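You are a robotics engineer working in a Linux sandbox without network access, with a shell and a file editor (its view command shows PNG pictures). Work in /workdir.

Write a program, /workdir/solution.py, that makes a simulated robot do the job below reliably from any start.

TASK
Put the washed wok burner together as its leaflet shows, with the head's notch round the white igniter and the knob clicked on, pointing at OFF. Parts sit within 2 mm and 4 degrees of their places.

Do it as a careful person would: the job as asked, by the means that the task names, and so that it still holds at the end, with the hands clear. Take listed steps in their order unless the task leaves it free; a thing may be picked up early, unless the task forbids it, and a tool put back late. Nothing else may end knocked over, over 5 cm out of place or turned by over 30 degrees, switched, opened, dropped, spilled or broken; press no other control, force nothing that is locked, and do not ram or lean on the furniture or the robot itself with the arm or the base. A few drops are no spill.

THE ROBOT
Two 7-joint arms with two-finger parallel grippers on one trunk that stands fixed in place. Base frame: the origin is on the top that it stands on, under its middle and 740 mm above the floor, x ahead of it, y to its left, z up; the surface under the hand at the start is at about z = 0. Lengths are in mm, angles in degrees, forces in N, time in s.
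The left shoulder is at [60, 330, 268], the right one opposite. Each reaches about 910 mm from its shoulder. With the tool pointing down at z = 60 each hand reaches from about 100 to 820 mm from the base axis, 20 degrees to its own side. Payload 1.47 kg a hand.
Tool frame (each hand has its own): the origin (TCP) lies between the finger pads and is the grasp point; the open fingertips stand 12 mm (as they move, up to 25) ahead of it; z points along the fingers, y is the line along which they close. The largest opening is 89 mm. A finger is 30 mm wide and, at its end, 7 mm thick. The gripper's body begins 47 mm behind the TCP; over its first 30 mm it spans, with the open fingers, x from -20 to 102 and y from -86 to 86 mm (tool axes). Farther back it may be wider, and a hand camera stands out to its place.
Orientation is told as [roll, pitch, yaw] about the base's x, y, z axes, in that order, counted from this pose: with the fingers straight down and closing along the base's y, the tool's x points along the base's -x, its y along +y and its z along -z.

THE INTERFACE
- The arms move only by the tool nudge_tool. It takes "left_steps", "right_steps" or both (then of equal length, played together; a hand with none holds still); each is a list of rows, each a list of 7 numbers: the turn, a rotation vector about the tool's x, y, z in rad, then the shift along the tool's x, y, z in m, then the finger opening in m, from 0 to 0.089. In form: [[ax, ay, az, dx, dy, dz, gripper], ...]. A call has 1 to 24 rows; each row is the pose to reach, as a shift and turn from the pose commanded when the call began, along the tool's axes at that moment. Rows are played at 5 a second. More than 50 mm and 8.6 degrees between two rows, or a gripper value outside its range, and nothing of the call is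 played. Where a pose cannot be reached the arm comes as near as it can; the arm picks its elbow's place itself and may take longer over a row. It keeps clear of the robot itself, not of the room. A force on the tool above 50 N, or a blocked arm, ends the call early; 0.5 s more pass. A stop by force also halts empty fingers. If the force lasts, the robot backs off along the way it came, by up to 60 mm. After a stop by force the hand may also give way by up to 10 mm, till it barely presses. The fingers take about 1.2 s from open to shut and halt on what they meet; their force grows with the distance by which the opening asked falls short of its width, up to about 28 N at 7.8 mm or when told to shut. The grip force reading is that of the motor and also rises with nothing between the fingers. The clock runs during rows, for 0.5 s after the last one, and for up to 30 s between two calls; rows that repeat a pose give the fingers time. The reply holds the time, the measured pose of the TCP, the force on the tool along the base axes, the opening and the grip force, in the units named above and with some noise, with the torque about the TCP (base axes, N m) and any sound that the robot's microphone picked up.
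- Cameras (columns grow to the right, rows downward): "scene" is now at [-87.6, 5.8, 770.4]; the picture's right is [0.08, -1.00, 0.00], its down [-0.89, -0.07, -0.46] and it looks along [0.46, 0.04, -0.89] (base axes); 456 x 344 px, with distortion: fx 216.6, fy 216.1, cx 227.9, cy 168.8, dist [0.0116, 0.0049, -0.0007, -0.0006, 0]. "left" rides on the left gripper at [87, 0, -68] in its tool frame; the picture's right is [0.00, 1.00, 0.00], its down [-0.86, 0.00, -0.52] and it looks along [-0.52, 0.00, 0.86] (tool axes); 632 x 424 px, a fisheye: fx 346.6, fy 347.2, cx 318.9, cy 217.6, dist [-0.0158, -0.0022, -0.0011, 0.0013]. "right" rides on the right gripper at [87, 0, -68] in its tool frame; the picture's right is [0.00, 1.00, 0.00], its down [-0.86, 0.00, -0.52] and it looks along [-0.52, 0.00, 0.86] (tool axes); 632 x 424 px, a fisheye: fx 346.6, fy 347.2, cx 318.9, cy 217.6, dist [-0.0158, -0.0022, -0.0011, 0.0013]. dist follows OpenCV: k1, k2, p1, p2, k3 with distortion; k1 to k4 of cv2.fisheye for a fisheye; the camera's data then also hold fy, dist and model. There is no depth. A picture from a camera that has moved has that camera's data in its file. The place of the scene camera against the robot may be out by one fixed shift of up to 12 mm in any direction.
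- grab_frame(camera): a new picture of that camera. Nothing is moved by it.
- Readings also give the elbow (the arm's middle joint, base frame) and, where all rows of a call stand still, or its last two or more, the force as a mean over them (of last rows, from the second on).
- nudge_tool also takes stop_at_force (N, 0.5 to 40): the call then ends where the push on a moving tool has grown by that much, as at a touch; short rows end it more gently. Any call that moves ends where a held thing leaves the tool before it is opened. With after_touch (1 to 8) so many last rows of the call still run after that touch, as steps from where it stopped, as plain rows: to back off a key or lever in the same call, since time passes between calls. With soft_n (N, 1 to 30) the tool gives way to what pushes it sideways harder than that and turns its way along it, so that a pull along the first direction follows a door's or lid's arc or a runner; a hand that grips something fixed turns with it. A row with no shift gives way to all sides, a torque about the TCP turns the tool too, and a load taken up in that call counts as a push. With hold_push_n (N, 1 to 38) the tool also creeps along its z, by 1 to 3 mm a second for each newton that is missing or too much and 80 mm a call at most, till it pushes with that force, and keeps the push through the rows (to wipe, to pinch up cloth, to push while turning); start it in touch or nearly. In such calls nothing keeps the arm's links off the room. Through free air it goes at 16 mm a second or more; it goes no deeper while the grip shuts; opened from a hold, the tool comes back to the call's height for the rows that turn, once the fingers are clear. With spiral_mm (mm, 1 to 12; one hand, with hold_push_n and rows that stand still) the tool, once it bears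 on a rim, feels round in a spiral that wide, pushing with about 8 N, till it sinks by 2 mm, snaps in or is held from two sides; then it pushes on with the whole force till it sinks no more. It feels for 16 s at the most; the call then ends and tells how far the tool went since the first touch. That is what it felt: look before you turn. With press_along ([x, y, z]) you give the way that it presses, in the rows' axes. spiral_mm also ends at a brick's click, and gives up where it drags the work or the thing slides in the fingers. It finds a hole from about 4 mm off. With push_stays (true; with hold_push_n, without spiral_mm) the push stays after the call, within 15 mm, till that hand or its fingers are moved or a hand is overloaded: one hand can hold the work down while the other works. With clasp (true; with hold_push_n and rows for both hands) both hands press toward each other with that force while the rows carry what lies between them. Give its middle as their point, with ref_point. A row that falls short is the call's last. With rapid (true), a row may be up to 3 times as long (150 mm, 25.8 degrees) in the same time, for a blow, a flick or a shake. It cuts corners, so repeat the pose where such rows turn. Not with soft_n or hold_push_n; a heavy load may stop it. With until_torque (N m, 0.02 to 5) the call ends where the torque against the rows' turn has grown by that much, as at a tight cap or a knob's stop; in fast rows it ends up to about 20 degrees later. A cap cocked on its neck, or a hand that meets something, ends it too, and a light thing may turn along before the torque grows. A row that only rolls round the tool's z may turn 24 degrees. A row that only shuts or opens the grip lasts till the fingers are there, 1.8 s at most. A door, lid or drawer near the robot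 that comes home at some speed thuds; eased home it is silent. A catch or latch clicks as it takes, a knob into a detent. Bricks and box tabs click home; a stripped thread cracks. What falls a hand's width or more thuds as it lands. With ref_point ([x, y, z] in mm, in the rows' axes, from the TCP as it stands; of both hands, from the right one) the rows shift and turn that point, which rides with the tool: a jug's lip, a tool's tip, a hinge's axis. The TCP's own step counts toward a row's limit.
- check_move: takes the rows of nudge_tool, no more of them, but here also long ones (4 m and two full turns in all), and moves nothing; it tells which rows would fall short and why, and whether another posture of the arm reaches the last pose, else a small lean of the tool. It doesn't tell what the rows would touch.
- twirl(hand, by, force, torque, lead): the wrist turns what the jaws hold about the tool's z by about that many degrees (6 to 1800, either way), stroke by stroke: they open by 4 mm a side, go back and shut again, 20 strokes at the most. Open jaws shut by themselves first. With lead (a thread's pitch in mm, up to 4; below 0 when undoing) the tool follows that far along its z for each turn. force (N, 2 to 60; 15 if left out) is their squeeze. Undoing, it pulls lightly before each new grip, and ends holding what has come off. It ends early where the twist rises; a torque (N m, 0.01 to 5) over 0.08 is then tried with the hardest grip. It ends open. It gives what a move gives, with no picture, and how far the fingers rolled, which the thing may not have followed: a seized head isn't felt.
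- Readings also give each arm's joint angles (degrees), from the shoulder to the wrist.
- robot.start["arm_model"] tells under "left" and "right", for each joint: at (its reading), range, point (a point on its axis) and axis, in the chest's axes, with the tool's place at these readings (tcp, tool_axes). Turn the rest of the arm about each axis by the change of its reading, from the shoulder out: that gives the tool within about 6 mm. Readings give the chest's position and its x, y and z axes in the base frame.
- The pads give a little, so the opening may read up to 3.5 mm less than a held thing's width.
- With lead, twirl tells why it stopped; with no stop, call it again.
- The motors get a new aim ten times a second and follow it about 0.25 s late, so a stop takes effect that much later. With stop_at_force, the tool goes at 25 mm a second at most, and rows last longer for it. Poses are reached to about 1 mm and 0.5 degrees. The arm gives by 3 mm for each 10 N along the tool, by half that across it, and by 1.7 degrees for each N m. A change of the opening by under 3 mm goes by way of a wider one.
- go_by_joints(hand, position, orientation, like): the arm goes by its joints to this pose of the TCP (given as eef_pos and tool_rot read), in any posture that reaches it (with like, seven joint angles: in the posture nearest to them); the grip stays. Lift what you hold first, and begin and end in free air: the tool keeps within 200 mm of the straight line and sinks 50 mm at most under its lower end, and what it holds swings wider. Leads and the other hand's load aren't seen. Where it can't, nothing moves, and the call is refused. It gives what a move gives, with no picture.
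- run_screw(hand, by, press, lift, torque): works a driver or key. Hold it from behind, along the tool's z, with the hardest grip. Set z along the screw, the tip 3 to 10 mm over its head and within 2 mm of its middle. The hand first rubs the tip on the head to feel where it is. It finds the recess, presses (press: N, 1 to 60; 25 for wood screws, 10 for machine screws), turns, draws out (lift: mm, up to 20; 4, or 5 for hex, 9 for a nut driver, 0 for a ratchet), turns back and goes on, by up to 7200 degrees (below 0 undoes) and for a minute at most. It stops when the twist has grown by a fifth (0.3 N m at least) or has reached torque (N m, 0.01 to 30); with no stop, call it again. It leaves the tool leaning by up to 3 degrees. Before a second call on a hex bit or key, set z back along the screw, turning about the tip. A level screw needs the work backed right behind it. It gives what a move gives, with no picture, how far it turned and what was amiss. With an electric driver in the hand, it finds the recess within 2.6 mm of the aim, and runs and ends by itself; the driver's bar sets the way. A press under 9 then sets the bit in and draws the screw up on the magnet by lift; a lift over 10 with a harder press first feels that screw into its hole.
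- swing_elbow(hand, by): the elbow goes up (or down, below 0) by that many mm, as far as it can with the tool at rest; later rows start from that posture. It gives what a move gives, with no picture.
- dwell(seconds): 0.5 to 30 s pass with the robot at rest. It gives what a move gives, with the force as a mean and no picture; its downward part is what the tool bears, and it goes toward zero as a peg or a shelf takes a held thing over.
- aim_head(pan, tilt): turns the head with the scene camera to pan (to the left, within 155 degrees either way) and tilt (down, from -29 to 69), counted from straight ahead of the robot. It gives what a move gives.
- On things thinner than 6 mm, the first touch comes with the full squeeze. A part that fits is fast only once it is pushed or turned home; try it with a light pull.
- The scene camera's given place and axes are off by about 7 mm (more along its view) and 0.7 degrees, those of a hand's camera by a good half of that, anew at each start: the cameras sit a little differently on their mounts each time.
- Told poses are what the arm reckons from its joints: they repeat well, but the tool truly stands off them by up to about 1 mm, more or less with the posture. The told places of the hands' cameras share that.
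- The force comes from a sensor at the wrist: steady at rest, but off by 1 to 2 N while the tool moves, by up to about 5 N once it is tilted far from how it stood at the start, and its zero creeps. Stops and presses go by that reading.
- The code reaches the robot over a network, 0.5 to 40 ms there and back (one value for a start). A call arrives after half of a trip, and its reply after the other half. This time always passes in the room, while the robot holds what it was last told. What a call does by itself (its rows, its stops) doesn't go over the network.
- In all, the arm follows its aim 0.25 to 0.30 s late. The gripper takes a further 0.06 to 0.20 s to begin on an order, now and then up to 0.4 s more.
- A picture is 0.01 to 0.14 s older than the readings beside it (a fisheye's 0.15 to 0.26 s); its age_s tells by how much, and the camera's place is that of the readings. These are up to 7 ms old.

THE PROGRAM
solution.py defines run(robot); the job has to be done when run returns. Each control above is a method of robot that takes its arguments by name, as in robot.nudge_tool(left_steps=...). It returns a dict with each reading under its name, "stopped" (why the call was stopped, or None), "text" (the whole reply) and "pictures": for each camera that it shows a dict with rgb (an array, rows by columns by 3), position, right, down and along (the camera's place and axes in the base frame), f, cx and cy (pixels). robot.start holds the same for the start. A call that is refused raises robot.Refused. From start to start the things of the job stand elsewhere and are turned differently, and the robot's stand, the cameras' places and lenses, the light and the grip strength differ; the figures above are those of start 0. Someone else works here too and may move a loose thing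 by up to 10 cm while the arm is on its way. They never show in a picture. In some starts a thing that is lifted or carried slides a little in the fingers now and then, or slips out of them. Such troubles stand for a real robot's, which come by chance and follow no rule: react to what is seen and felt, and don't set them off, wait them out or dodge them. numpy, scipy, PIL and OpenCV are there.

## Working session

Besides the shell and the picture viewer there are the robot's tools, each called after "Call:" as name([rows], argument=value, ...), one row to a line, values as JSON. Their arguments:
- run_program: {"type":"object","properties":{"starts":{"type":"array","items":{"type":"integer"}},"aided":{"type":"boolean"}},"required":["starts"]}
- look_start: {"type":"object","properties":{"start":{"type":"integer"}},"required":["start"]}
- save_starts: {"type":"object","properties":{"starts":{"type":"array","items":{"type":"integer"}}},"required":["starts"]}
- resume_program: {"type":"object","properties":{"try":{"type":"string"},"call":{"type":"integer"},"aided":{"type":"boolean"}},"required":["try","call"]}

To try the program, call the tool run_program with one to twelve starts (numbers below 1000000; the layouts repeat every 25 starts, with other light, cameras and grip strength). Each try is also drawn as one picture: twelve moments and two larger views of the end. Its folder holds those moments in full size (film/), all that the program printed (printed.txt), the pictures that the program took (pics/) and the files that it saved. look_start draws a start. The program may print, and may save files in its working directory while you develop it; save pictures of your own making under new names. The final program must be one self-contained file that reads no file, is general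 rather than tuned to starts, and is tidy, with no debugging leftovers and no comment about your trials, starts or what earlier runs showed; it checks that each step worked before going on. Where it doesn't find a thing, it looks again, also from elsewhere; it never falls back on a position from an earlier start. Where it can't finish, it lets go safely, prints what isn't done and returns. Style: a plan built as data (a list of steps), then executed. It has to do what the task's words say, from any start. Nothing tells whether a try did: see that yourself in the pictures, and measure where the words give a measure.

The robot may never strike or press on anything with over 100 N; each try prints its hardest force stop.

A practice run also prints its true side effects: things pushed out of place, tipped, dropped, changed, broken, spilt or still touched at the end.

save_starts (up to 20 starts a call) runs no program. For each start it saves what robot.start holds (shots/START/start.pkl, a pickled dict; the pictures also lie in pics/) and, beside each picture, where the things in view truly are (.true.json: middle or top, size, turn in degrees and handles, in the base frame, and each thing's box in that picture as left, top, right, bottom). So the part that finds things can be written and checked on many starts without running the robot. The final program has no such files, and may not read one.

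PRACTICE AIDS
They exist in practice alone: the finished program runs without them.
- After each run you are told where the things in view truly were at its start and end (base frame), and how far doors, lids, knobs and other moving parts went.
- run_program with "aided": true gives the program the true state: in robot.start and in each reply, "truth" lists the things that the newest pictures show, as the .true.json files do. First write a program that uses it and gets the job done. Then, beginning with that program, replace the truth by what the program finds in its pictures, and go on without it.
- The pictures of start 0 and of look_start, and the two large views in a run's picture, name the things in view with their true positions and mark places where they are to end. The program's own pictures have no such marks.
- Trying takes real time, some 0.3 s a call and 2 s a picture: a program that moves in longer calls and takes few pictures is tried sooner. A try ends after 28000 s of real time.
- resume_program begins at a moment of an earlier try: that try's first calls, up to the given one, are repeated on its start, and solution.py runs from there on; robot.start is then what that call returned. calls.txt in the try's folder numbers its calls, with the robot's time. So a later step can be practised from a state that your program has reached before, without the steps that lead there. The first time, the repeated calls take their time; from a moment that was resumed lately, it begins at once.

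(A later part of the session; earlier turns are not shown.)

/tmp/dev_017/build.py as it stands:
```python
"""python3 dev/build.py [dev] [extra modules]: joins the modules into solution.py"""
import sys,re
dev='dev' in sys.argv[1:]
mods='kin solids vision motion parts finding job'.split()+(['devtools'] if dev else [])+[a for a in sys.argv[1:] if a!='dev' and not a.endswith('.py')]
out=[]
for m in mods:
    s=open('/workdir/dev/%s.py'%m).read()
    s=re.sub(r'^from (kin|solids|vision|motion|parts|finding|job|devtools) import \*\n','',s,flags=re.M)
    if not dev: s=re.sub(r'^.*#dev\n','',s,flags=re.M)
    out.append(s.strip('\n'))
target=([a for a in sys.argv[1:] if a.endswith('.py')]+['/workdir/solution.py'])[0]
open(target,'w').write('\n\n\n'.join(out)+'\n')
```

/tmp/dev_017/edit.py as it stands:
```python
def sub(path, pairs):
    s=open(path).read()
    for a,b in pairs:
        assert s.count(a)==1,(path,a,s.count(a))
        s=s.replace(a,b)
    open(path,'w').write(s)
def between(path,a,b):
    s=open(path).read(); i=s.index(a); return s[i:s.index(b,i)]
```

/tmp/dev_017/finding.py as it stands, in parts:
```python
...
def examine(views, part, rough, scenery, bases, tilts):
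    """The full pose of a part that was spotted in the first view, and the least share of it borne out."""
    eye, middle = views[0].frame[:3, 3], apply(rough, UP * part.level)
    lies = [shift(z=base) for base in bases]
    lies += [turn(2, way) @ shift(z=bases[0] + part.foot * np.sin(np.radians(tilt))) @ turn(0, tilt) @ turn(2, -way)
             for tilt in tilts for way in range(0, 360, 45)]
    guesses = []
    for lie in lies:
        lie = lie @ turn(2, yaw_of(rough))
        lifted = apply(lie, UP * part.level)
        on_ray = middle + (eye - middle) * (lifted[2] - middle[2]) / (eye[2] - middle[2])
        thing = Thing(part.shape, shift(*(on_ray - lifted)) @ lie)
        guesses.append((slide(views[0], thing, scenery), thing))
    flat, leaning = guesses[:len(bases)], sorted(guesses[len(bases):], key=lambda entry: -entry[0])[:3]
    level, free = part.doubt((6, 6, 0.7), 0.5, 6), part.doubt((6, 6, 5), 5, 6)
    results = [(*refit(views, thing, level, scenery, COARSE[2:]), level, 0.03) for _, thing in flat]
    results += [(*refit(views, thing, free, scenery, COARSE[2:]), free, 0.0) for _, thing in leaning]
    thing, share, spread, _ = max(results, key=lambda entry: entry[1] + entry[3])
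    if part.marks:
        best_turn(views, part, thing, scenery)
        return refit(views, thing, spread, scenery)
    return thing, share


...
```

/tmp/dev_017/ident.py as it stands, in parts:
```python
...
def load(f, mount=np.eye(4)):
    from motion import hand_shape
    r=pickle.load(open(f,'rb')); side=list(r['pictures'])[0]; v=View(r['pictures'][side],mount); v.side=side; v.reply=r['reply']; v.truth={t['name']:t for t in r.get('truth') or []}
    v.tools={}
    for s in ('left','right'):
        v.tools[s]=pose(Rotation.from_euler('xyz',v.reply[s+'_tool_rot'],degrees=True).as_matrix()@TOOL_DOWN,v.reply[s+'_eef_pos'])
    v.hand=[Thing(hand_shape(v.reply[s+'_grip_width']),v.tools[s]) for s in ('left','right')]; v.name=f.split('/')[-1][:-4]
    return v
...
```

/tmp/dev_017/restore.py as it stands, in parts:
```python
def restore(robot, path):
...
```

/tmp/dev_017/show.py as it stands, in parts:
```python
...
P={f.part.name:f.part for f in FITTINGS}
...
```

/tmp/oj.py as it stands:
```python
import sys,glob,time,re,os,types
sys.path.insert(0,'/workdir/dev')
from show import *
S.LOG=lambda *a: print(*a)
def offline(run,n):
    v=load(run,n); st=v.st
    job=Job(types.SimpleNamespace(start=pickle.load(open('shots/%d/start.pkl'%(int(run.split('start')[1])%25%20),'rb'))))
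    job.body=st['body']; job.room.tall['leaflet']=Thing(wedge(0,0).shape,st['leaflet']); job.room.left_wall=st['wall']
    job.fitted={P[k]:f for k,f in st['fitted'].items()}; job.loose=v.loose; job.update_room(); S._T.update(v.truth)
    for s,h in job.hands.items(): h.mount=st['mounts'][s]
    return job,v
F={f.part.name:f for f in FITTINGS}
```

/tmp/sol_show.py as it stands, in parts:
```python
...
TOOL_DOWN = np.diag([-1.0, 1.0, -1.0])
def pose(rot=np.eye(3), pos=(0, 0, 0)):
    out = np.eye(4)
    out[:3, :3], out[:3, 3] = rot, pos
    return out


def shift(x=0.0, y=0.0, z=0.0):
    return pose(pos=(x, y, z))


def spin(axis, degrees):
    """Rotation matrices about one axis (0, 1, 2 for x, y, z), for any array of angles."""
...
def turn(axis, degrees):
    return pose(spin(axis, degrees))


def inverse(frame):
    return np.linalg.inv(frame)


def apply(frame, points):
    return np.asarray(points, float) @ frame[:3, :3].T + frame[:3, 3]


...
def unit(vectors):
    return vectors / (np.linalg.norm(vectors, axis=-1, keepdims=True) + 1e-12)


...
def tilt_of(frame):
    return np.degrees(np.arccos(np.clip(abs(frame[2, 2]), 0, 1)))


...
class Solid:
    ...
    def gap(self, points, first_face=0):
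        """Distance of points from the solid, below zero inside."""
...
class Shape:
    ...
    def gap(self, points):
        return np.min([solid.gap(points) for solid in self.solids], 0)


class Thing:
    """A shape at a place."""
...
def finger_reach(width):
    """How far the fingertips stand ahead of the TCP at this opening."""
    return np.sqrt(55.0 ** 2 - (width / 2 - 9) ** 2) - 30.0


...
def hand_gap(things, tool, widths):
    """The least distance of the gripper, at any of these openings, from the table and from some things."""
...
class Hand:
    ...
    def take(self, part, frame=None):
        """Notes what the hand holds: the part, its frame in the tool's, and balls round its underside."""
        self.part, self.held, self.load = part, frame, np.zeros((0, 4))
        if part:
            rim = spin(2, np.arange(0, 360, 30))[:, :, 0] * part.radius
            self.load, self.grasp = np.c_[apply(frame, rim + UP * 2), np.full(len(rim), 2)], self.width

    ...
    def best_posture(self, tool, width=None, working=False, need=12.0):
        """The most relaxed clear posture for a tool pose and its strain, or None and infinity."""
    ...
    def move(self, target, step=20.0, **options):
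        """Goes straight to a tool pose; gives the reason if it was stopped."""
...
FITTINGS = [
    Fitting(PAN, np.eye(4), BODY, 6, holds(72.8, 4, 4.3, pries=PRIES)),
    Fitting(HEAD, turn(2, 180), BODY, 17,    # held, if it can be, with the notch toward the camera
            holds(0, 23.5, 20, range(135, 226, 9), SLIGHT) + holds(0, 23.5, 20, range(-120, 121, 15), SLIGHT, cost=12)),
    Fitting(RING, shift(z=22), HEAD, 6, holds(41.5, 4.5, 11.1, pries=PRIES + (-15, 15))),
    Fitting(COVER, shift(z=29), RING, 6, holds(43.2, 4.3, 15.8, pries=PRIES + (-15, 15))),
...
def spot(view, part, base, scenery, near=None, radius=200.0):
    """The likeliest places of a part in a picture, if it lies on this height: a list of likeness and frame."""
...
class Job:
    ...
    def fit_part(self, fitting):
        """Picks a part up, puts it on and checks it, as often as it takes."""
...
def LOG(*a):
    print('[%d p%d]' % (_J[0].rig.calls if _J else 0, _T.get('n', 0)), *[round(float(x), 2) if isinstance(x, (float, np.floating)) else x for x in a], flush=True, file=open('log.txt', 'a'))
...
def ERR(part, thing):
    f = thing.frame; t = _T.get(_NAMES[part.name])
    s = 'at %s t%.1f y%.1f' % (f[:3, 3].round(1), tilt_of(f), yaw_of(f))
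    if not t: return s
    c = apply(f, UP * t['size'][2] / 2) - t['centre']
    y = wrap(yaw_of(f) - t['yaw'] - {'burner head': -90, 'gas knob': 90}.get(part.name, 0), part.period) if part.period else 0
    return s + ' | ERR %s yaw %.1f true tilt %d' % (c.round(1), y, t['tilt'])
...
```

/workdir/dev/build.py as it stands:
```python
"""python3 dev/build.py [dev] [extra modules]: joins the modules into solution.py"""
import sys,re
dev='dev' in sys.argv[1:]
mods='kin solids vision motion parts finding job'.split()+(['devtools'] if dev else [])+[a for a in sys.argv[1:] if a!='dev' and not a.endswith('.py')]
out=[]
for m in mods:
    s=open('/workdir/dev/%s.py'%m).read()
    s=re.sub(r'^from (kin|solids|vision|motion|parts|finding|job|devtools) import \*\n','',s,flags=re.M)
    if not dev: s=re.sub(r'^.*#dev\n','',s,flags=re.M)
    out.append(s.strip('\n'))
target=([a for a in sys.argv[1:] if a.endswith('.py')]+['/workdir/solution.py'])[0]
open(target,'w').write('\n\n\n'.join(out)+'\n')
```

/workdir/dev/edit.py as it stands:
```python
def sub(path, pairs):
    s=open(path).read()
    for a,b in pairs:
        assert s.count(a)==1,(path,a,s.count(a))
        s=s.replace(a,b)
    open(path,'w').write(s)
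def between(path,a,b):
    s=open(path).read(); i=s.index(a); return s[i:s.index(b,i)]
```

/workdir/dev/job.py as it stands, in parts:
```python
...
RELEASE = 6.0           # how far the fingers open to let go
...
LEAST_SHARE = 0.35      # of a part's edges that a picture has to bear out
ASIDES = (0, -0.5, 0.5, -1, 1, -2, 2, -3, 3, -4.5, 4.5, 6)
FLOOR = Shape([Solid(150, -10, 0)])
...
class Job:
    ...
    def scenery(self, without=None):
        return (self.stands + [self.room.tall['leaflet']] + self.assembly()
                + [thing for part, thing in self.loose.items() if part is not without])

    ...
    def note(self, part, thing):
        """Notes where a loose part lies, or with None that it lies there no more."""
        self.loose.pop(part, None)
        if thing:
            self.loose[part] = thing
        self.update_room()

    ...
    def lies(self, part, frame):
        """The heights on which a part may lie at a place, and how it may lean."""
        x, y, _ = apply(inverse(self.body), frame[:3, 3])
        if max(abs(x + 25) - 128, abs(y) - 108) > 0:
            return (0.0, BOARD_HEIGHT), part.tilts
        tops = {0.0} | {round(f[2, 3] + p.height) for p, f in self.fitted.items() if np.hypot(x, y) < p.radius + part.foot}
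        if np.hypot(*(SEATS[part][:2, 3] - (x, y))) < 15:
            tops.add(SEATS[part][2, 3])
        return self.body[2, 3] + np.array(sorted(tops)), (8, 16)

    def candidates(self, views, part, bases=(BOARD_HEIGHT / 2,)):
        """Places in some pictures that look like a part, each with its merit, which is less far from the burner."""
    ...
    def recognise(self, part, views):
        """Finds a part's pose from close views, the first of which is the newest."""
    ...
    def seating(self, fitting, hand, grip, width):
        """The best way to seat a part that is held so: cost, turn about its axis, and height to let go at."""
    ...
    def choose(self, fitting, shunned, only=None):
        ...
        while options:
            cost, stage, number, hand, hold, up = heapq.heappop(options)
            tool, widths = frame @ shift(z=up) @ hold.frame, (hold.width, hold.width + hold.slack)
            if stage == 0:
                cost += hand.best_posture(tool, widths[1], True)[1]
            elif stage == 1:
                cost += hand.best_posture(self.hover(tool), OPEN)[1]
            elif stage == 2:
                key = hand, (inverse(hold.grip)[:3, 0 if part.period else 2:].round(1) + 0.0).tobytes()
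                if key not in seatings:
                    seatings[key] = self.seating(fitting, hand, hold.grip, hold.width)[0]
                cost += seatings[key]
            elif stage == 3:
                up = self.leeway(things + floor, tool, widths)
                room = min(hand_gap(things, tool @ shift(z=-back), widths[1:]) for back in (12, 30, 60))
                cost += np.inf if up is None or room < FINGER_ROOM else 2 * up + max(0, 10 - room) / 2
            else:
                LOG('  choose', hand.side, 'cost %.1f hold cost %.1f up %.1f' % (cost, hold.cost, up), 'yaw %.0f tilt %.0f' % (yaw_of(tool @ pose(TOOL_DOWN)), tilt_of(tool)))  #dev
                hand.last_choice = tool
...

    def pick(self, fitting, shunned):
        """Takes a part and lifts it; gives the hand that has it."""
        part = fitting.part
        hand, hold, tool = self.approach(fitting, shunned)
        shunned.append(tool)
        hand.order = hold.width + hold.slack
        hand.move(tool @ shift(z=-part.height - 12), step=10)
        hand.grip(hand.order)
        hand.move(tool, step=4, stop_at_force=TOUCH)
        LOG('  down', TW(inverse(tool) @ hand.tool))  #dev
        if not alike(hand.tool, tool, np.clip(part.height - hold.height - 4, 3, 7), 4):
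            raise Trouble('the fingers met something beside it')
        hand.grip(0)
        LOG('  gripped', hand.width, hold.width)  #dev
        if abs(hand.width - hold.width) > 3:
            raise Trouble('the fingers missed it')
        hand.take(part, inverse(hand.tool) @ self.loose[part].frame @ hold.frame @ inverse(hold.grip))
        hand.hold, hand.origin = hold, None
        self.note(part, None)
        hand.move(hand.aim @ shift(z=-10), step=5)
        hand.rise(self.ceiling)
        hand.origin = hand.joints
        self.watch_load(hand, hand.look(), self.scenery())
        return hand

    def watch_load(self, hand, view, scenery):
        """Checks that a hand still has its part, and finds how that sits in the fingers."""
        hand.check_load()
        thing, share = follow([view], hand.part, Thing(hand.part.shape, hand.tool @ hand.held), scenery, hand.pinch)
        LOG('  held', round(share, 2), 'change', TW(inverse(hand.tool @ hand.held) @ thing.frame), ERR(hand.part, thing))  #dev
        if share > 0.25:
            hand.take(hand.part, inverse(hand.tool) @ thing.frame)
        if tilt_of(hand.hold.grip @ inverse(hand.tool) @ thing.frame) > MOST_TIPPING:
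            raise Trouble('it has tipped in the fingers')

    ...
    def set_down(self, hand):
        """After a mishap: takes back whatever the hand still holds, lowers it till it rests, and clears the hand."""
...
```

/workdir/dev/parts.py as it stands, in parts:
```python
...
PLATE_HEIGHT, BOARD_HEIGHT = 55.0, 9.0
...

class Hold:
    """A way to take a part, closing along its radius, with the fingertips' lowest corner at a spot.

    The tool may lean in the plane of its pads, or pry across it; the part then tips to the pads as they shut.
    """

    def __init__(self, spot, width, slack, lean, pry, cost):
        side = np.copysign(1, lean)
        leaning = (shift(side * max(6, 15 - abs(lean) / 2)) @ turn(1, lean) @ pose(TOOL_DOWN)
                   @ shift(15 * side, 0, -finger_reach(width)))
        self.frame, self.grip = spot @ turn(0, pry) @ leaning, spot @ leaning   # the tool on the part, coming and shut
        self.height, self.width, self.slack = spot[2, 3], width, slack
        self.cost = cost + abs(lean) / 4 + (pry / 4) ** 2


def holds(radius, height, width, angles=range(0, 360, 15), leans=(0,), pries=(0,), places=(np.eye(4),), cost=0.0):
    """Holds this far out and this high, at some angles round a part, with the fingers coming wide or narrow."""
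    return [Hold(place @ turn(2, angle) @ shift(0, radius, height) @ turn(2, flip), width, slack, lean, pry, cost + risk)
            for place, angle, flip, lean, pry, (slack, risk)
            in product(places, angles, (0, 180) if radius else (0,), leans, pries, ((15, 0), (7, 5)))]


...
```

```bash
cd /workdir && python3 - <<'E'
import sys
sys.path.insert(0,'dev')
from edit import sub, between
sub('dev/parts.py',[(between('dev/parts.py','class Hold:','def holds'),'''class Hold:
    """A way to take a part, closing along its radius, with the fingertips' lowest corner at a spot.

    The tool may lean in the plane of its pads, or pry across it, which holds less well.
    """

    def __init__(self, spot, width, slack, lean, pry, cost):
        side = np.copysign(1, lean)
        self.frame = (spot @ turn(0, pry) @ shift(side * max(6, 15 - abs(lean) / 2)) @ turn(1, lean) @ pose(TOOL_DOWN)
                      @ shift(15 * side, 0, -finger_reach(width)))
        self.height, self.width, self.slack, self.pry = spot[2, 3], width, slack, pry
        self.cost = cost + abs(lean) / 4 + (pry / 4) ** 2


''')])
sub('dev/job.py',[
("key = hand, (inverse(hold.grip)[:3,","key = hand, (inverse(hold.frame)[:3,"),
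("self.seating(fitting, hand, hold.grip, hold.width)[0]","self.seating(fitting, hand, hold.frame, hold.width)[0]"),
("tilt_of(hand.hold.grip @ inverse(hand.tool) @ thing.frame)","tilt_of(hand.hold.frame @ inverse(hand.tool) @ thing.frame)"),
('''    def pick(self, fitting, shunned):
        """Takes a part and lifts it; gives the hand that has it."""
''','''    def grasp(self, fitting, shunned):
        """Shuts a hand on a part where it lies; gives that hand."""
'''),
('''        hand.take(part, inverse(hand.tool) @ self.loose[part].frame @ hold.frame @ inverse(hold.grip))
        hand.hold, hand.origin = hold, None
        self.note(part, None)
        hand.move(hand.aim @ shift(z=-10), step=5)
''','''        hand.take(part, inverse(hand.tool) @ self.loose[part].frame)
        hand.hold, hand.origin = hold, None
        self.note(part, None)
        return hand

    def draw_out(self, hand):
        """Shifts a pried part low over the table, the way the hand leans, and lets it go; tells whether it could."""
        frame, things = hand.tool @ hand.held, self.scenery()
        way, points = unit((hand.tool + frame)[:3, 2] * (-1, -1, 0)), apply(frame, hand.part.shape.points)
        for far, aside in product((55, 40, 25), (0, -25, 25, -50, 50)):
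            step = shift(*far * spin(2, aside) @ way)
            room = min(thing.gap(apply(step, points)).min() for thing in things)
            room = min(room, hand_gap(things, shift(z=BOARD_HEIGHT) @ step @ hand.tool, (hand.width + RELEASE,)))
            if room > 8 and hand.best_posture(step @ hand.tool, hand.width, True)[0] is not None:
                LOG('  draw out', far, aside, way, room)  #dev
                hand.move(shift(z=BOARD_HEIGHT + 3) @ hand.aim, step=6)
                hand.move(step @ hand.aim, step=11)
                self.set_down(hand)
                return True
        return False

    def pick(self, fitting, shunned):
        """Lifts a part, after drawing it out if it lies too cramped for a square hold; gives the hand that has it."""
        hand = self.grasp(fitting, shunned)
        if hand.hold.pry and (hand.tool @ hand.held)[2, 3] < 2 * BOARD_HEIGHT and self.draw_out(hand):
            hand = self.grasp(fitting, shunned)
        hand.move(hand.aim @ shift(z=-10), step=5)
'''),
('''        if max(abs(x + 25) - 128, abs(y) - 108) > 0:
            return (0.0, BOARD_HEIGHT), part.tilts
''','''        beside = max(abs(x + 25) - 128, abs(y) - 108)
        if beside > 0:
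            return (0.0, BOARD_HEIGHT), part.tilts + PROPPED * bool(beside < part.radius > PLATE_HEIGHT / 2)
'''),
('''ASIDES = ''','''PROPPED = (33, 44, 55)  # how a large part may lean against the body's side
ASIDES = '''),
])
E
sed -i 's/hold\.grip/hold.frame/' dev/t_plan.py
cat > /tmp/e3.py <<'E'
exec(open('/tmp/oj.py').read())
part=P['black ring cover']
for n in (8,11,12,17,18,19,20,21,22):
    job,v=offline('024_start51',n)
    t=time.time()
    found=job.candidates([v],part,(BOARD_HEIGHT/2,PLATE_HEIGHT+12))
    for m,th in found: print(n,round(m,2),S.ERR(part,th))
    if part in job.loose: job.recognise(part,[v])
    print('   time %.1f'%(time.time()-t))
E
python3 /tmp/e3.py; python3 dev/show.py 024_start51 11 12 18
```

```text
8 0.06 at [356.7 244.9  35.9] t45.2 y0.4 | ERR [-9.4 25.5 -5.6] yaw 0.0 true tilt 43
  recognise black ring cover 1 0.23 at [358.9 101.3  88. ] t0.1 y29.3 | ERR [  -7.1 -121.7   48. ] yaw 0.0 true tilt 43
   time 2.3
11 0.48 at [365.3 219.7  41.5] t42.9 y0.2 | ERR [-0.7  0.1  0.2] yaw 0.0 true tilt 43
11 0.37 at [365.3 219.7  41.4] t42.9 y0.2 | ERR [-0.7  0.1  0.1] yaw 0.0 true tilt 43
11 0.01 at [464.7 514.1  -0. ] t0.0 y-0.0 | ERR [ 98.7 291.1 -40. ] yaw 0.0 true tilt 43
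  recognise black ring cover 1 0.79 at [365.3 219.7  41.5] t42.9 y0.2 | ERR [-0.7  0.1  0.1] yaw 0.0 true tilt 43
   time 3.0
12 0.04 at [343.6 244.5  41.1] t54.9 y-0.1 | ERR [-18.3  21.5  -1. ] yaw 0.0 true tilt 43
12 0.03 at [389.4 186.1  70.1] t0.0 y0.0 | ERR [ 23.4 -36.9  30.1] yaw 0.0 true tilt 43
12 0.02 at [-104.6  240.3   -0.2] t0.1 y0.0 | ERR [-470.6   17.3  -40.2] yaw 0.0 true tilt 43
  recognise black ring cover 1 0.21 at [364.3 218.1   0. ] t0.0 y0.1 | ERR [ -1.7  -4.9 -40. ] yaw 0.0 true tilt 43
   time 3.8
17 0.62 at [364.8 219.9  41.8] t44.4 y-0.0 | ERR [-1.2  0.4  0.4] yaw 0.0 true tilt 43
  recognise black ring cover 1 0.0 at [ 455.5 -410.2    0. ] t0.0 y0.0 | ERR [  89.5 -633.2  -40. ] yaw 0.0 true tilt 43
   time 1.2
18 0.06 at [348.  243.   42.3] t55.1 y-0.5 | ERR [-17.9  24.1   0.1] yaw 0.0 true tilt 43
18 0.03 at [387.8 184.2  70. ] t0.0 y0.0 | ERR [ 21.8 -38.8  30. ] yaw 0.0 true tilt 43
  recognise black ring cover 1 0.28 at [319.4 206.8   6.3] t8.9 y-0.1 | ERR [-46.5 -15.4 -33.7] yaw 0.0 true tilt 43
   time 3.9
19 0.06 at [348.3 241.4  42.2] t55.1 y-0.5 | ERR [-17.6  22.5   0. ] yaw 0.0 true tilt 43
19 0.03 at [386.9 182.5  70. ] t0.0 y-0.0 | ERR [ 20.9 -40.5  30. ] yaw 0.0 true tilt 43
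  recognise black ring cover 1 0.21 at [366.7 214.2   9. ] t0.0 y-0.0 | ERR [  0.7  -8.8 -31. ] yaw 0.0 true tilt 43
   time 3.7
20 0.37 at [366.4 221.   43.6] t44.1 y0.6 | ERR [0.3 1.5 2.1] yaw 0.0 true tilt 43
20 0.25 at [353.2 203.6   6.1] t11.4 y-0.1 | ERR [-12.6 -18.5 -34. ] yaw 0.0 true tilt 43
  recognise black ring cover 1 0.59 at [353.1 203.4   6. ] t11.5 y-0.1 | ERR [-12.7 -18.6 -34.1] yaw 0.0 true tilt 43
   time 3.2
21 0.05 at [351.9 239.3  42.5] t55.4 y0.2 | ERR [-14.1  20.4   0.3] yaw 0.0 true tilt 43
21 0.03 at [371.2 188.3  55. ] t0.0 y-0.0 | ERR [  5.2 -34.7  15. ] yaw 0.0 true tilt 43
  recognise black ring cover 1 0.26 at [365.7 216.9   5.9] t7.5 y-0.1 | ERR [ -0.6  -5.6 -34.1] yaw 0.0 true tilt 43
   time 3.4
22 0.05 at [351.8 240.   42.4] t55.6 y0.1 | ERR [-14.2  21.1   0.2] yaw 0.0 true tilt 43
22 0.03 at [387.2 185.6  69.2] t14.4 y0.1 | ERR [ 22.  -36.5  29.1] yaw 0.0 true tilt 43
  recognise black ring cover 1 0.24 at [366.9 216.9   6. ] t7.3 y-0.1 | ERR [  0.5  -5.6 -34. ] yaw 0.0 true tilt 43
   time 3.6
```

View /tmp/m.png

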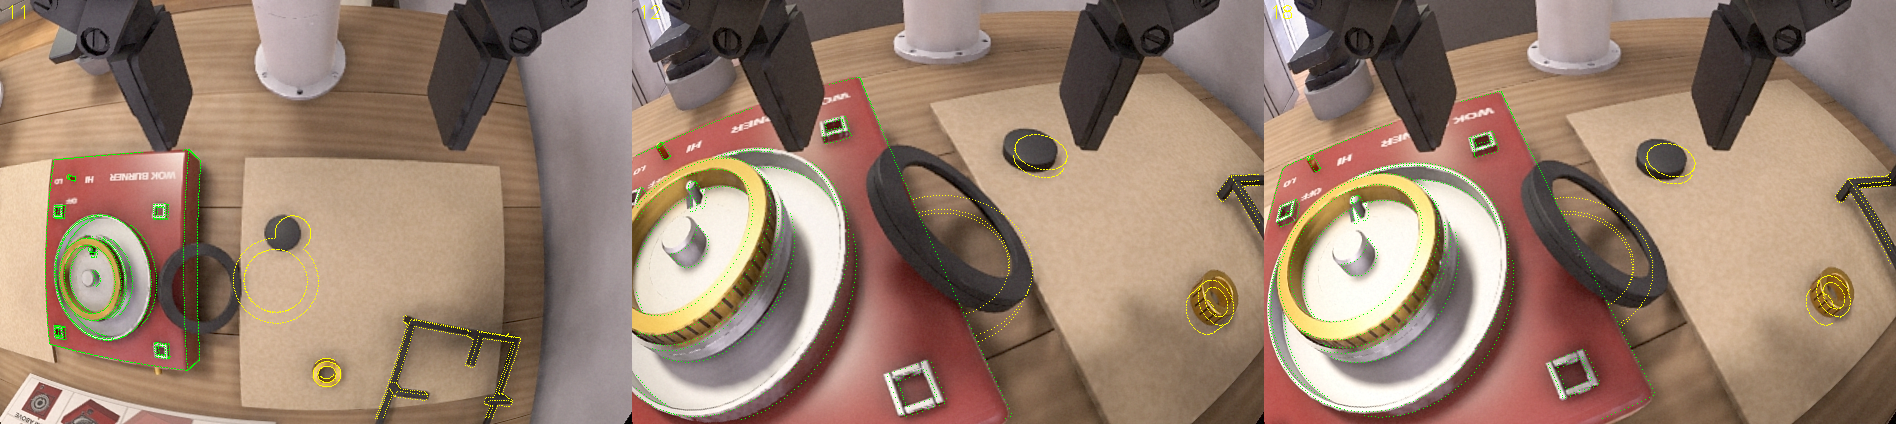

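```bash
cd /workdir && sed -n '176,184p' runs/024_start51/calls.txt | cut -c1-150 && cat > dev/x9.py <<'E'
def run(robot):
    best = None
    for path in ('020_start26/p036', '020_start51/p034', '020_start42/p036', '024_start51/p006'):
        r = _pickle.load(open('/workdir/runs/%s.pkl' % path, 'rb'))['reply']
        d = sum(np.linalg.norm(np.subtract(r[s + '_eef_pos'], robot.start[s + '_eef_pos'])) for s in ('left', 'right')) + abs(r['time_s'] - robot.start['time_s'])
        best = min(best or (1e9, ''), (d, path))
    print(best)
    job = restore(robot, '/workdir/runs/%s.pkl' % best[1])
    job.fit_part(FITTINGS[3])
    print(''.join(l[:150].rstrip() + '\n' for l in open('log.txt') if any(k in l for k in ('down', 'gripped', 'held', 'lowered', 'check', 'TROUBLE', 'choose', 'draw', 'recog', 'search'))))
E
python3 dev/build.py dev restore x9
```

```text
176 285.3 s grab_frame
177 290.3 s go_by_joints
178 293.0 s go_by_joints
179 294.0 s dwell
180 294.0 s grab_frame
181 300.6 s go_by_joints
182 302.7 s go_by_joints
183 304.2 s go_by_joints
184 305.3 s dwell
```

Call:
resume_program(try="020_start51", call=148, aided=true)

```text
start 51: the program ran to its end; ended at 310 s after 49 calls; force stops 0; side effects: none; picture: runs/025_start51/film.png
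truly, at the start (base frame, mm): wok burner body middle [343.0, 94.0, 44.0], turned -90.0 degrees; drip pan middle [425.0, -137.0, 17.0], turned -88.0 degrees; burner head middle [259.0, -132.0, 26.0], turned 2.0 degrees; large brass flame ring middle [210.0, 533.0, 16.0], turned -19.0 degrees; black ring cover middle [175.0, 367.0, 11.0], turned 93.0 degrees; small brass flame crown middle [468.0, 364.0, 17.0], turned 165.0 degrees; small black burner cap middle [299.0, 312.0, 14.0], turned -7.0 degrees; square iron grate middle [504.0, 520.0, 32.0], turned 165.0 degrees; iron wok ring middle [452.0, -393.0, 24.0], turned -58.0 degrees; gas knob middle [263.0, -219.0, 23.0], turned -152.0 degrees; burner board middle [358.0, -227.0, 5.0], turned -88.0 degrees; wok burner leaflet middle [642.0, 90.0, 133.0], turned -90.0 degrees; grate board middle [366.0, 432.0, 5.0], turned -91.0 degrees
truly, at the end (base frame, mm): wok burner body middle [343.0, 94.0, 44.0], turned -90.0 degrees; drip pan middle [360.0, 95.0, 63.0], turned -117.0 degrees; burner head middle [360.0, 95.0, 72.0], turned -88.0 degrees; large brass flame ring middle [362.0, 95.0, 84.0], turned -33.0 degrees; black ring cover middle [361.0, 95.0, 89.0], turned 167.0 degrees; small brass flame crown middle [468.0, 364.0, 17.0], turned 165.0 degrees; small black burner cap middle [299.0, 312.0, 14.0], turned -7.0 degrees; square iron grate middle [504.0, 520.0, 32.0], turned 165.0 degrees; iron wok ring middle [452.0, -393.0, 24.0], turned -58.0 degrees; gas knob middle [263.0, -219.0, 23.0], turned -152.0 degrees; wok burner leaflet middle [642.0, 90.0, 133.0], turned -90.0 degrees; grate board middle [366.0, 432.0, 5.0], turned -91.0 degrees; burner board middle [358.0, -227.0, 5.0], turned -88.0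 degrees
(np.float64(0.5449489742784133), '020_start51/p034')
[148 p0]   choose right cost 15.2 hold cost 4.0 up 0.0 yaw -120 tilt 5
[151 p1]   recognise black ring cover 1 0.86 at [175.7 368.1   6.4] t6.3 y0.1 | ERR [0.1 1.1 0.3] yaw 0.0 true tilt 6
[151 p1]   choose right cost 14.3 hold cost 4.0 up 0.0 yaw -120 tilt 4
[158 p2]   recognise black ring cover 2 0.83 at [175.5 368.4   6.4] t6.4 y-0.2 | ERR [-0.1  1.4  0.4] yaw 0.0 true tilt 6
[158 p2]   choose right cost 14.5 hold cost 4.0 up 0.0 yaw -120 tilt 4
[161 p2]   down [-0.05  0.34 -0.09 -0.05  0.1  -0.26]
[162 p2]   gripped 15.9 15.8
[162 p2]   draw out 55 -25 [ 0.86 -0.51 -0.  ] 20.86
[169 p2]   choose right cost 6.7 hold cost 0.0 up 0.0 yaw -150 tilt 6
[172 p3]   recognise black ring cover 1 0.87 at [206.6 323.2   9.2] t0.2 y-0.1 | ERR [-0.4  1.2  0.2] yaw 0.0 true tilt 0
[172 p3]   choose right cost 4.9 hold cost 0.0 up 0.0 yaw -150 tilt 0
[175 p4]   recognise black ring cover 2 0.87 at [206.4 323.3   9.2] t0.2 y-0.1 | ERR [-0.6  1.2  0.2] yaw 0.0 true tilt 0
[175 p4]   choose right cost 4.9 hold cost 0.0 up 0.0 yaw -150 tilt 0
[178 p4]   down [ 0.34  0.01  0.09  0.06 -0.17 -0.22]
[179 p4]   gripped 15.9 15.8
[183 p5]   held 0.83 change [ 0.35  0.67  0.04  0.08 -0.04  0.  ] at [207.  323.9 107.6] t0.3 y-0.2 | ERR [0.  0.8 0.6] yaw 0.0 true tilt 0
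[187 p6]   held 0.75 change [ 0.97 -1.01 -0.05 -0.13  0.26 -0.  ] at [361.9  96.8 103.9] t0.4 y75.2 | ERR [-0.1  1.9 -0.1] yaw 0.0 true tilt 0
[191 p7]   held 0.69 change [-0.22  0.44  0.27  0.17 -0.07  0.  ] at [360.8  96.4  84.4] t0.1 y75.2 | ERR [-0.2  1.4  0.4] yaw 0.0 true tilt 0
[191 p7]   lowered drop 0.0 seen [0.8  0.24 0.08 0.  ] [-0.2  0.4  0.3]
[197 p8]   check 1 0.79 [0.89 0.26 0.11 0.  ] at [360.9  96.3  84.3] t0.0 y75.2 | ERR [-0.1  1.3  0.3] yaw 0.0 true tilt 0
```

Call:
resume_program(try="024_start51", call=180, aided=true)

```text
start 51: the program ran to its end; ended at 388 s after 60 calls; force stops 0; side effects: none; picture: runs/026_start51/film.png
truly, at the start (base frame, mm): wok burner body middle [343.0, 94.0, 44.0], turned -90.0 degrees; drip pan middle [425.0, -137.0, 17.0], turned -88.0 degrees; burner head middle [259.0, -132.0, 26.0], turned 2.0 degrees; large brass flame ring middle [210.0, 533.0, 16.0], turned -19.0 degrees; black ring cover middle [175.0, 367.0, 11.0], turned 93.0 degrees; small brass flame crown middle [468.0, 364.0, 17.0], turned 165.0 degrees; small black burner cap middle [299.0, 312.0, 14.0], turned -7.0 degrees; square iron grate middle [504.0, 520.0, 32.0], turned 165.0 degrees; iron wok ring middle [452.0, -393.0, 24.0], turned -58.0 degrees; gas knob middle [263.0, -219.0, 23.0], turned -152.0 degrees; burner board middle [358.0, -227.0, 5.0], turned -88.0 degrees; wok burner leaflet middle [642.0, 90.0, 133.0], turned -90.0 degrees; grate board middle [366.0, 432.0, 5.0], turned -91.0 degrees
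truly, at the end (base frame, mm): wok burner body middle [343.0, 94.0, 44.0], turned -90.0 degrees; drip pan middle [360.0, 95.0, 63.0], turned -117.0 degrees; burner head middle [360.0, 93.0, 72.0], turned -88.0 degrees; large brass flame ring middle [361.0, 94.0, 84.0], turned -33.0 degrees; black ring cover middle [361.0, 94.0, 89.0], turned -97.0 degrees; small brass flame crown middle [468.0, 364.0, 17.0], turned 165.0 degrees; small black burner cap middle [299.0, 312.0, 14.0], turned -7.0 degrees; square iron grate middle [504.0, 520.0, 32.0], turned 165.0 degrees; iron wok ring middle [452.0, -393.0, 24.0], turned -58.0 degrees; gas knob middle [263.0, -219.0, 23.0], turned -152.0 degrees; wok burner leaflet middle [642.0, 90.0, 133.0], turned -90.0 degrees; grate board middle [366.0, 432.0, 5.0], turned -91.0 degrees; burner board middle [358.0, -227.0, 5.0], turned -88.0 degrees
9.8   22.4] yaw 0.0 true tilt 43
[188 p2]   search black ring cover 0.06 at [352.2 266.1  28.3] t32.9 y-0.0 | ERR [-13.8  40.4 -12.5] yaw 0.0 true tilt 43
[192 p3]   search black ring cover 0.04 at [356.4 297.8   6.3] t7.2 y-0.1 | ERR [-10.2  74.9 -33.7] yaw 0.0 true tilt 43
[199 p5]   search black ring cover 0.49 at [365.2 219.7  41.1] t42.8 y0.1 | ERR [-0.8  0.1 -0.2] yaw 0.0 true tilt 43
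[203 p6]   recognise black ring cover 1 0.84 at [365.5 219.4  41.5] t43.2 y0.2 | ERR [-0.5 -0.2  0.2] yaw 0.0 true tilt 43
[203 p6]   choose left cost 6.2 hold cost 0.0 up 0.0 yaw -75 tilt 43
[206 p7]   recognise black ring cover 2 0.24 at [365.5 218.9  41.4] t52.0 y0.5 | ERR [-0.5 -0.2 -0.6] yaw 0.0 true tilt 43
[206 p7]   recognise black ring cover 1 0.48 at [367.  217.8  39.5] t43.6 y0.7 | ERR [ 0.9 -1.7 -1.9] yaw 0.0 true tilt 43
[206 p7]   choose left cost 5.8 hold cost 0.0 up 0.0 yaw -74 tilt 44
[209 p8]   recognise black ring cover 1 0.82 at [365.4 219.7  41.3] t43.4 y0.8 | ERR [-0.6  0.1 -0. ] yaw 0.0 true tilt 43
[209 p8]   choose left cost 5.7 hold cost 0.0 up 0.0 yaw -74 tilt 43
[212 p9]   recognise black ring cover 2 0.3 at [365.4 219.7  41.8] t51.4 y1.0 | ERR [-0.6  0.6 -0.1] yaw 0.0 true tilt 43
[212 p9]   recognise black ring cover 1 0.52 at [366.1 219.   39.7] t40.9 y1.4 | ERR [-0.  -0.7 -1.5] yaw 0.0 true tilt 43
[212 p9]   choose left cost 5.6 hold cost 0.0 up 0.0 yaw -74 tilt 41
[215 p10]   recognise black ring cover 1 0.81 at [365.5 219.6  41.3] t43.3 y1.4 | ERR [-0.5  0.  -0.1] yaw 0.0 true tilt 43
[215 p10]   choose left cost 5.7 hold cost 0.0 up 0.0 yaw -74 tilt 43
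[218 p11]   recognise black ring cover 2 0.38 at [366.  219.3  41.5] t48.4 y1.8 | ERR [-0.1  0.1 -0.2] yaw 0.0 true tilt 43
[218 p11]   choose left cost 7.2 hold cost 0.0 up 0.0 yaw -73 tilt 48
[221 p11]   down [-0.   -0.34  0.36 -0.08  0.03 -0.23]
[222 p11]   gripped 15.6 15.8
[226 p12]   held 0.7 change [0.03 0.82 0.46 4.92 0.52 0.  ] at [365.8 228.5 145.3] t43.4 y1.7 | ERR [-0.2  0.9 -0.1] yaw 0.0 true tilt 44
[230 p13]   held 0.7 change [-0.69 -0.76  0.17  0.09 -0.13 -0.  ] at [360.3  96.5 103.9] t0.2 y-134.7 | ERR [0.3 0.5 0.9] yaw 0.0 true tilt 0
[234 p14]   held 0.66 change [ 0.43 -0.36 -0.46 -0.08 -0.12 -0.  ] at [360.3  94.4  88.1] t0.1 y-134.7 | ERR [0.3 0.4 0.1] yaw 0.0 true tilt 0
[234 p14]   lowered drop 4.0 seen [0.5  3.79 0.1  0.  ] [-0.1  0.5 -1.4]
[240 p15]   check 1 0.79 [1.12 0.64 0.23 0.  ] at [361.3  95.5  84.6] t0.2 y-134.7 | ERR [0.3 1.5 0.6] yaw 0.0 true tilt 0
```

```bash
cd /workdir && python3 - <<'E'
import sys
sys.path.insert(0,'dev')
from edit import sub, between
sub('dev/finding.py',[('''[:3]
    level, free =''','''[:3]
    leaning += [(0, Thing(part.shape, rough))] * bool(tilt_of(rough) > 2)
    level, free =''')])
E
cat > /tmp/e4.py <<'E'
exec(open('/tmp/oj.py').read())
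part=P['black ring cover']
for a,b in ((7,6),(9,8),(11,10)):
    job,v=offline('026_start51',a); w=load('026_start51',b)
    job.recognise(part,[v,w])
E
python3 /tmp/e4.py; python3 dev/build.py dev
```

```text
  recognise black ring cover 2 0.76 at [365.4 219.9  41.6] t43.1 y0.2 | ERR [-0.7  0.3  0.3] yaw 0.0 true tilt 43
  recognise black ring cover 2 0.78 at [365.4 220.   41.5] t43.1 y0.8 | ERR [-0.7  0.4  0.1] yaw 0.0 true tilt 43
  recognise black ring cover 2 0.78 at [365.4 220.   41.5] t43.1 y1.5 | ERR [-0.6  0.4  0.1] yaw 0.0 true tilt 43
```

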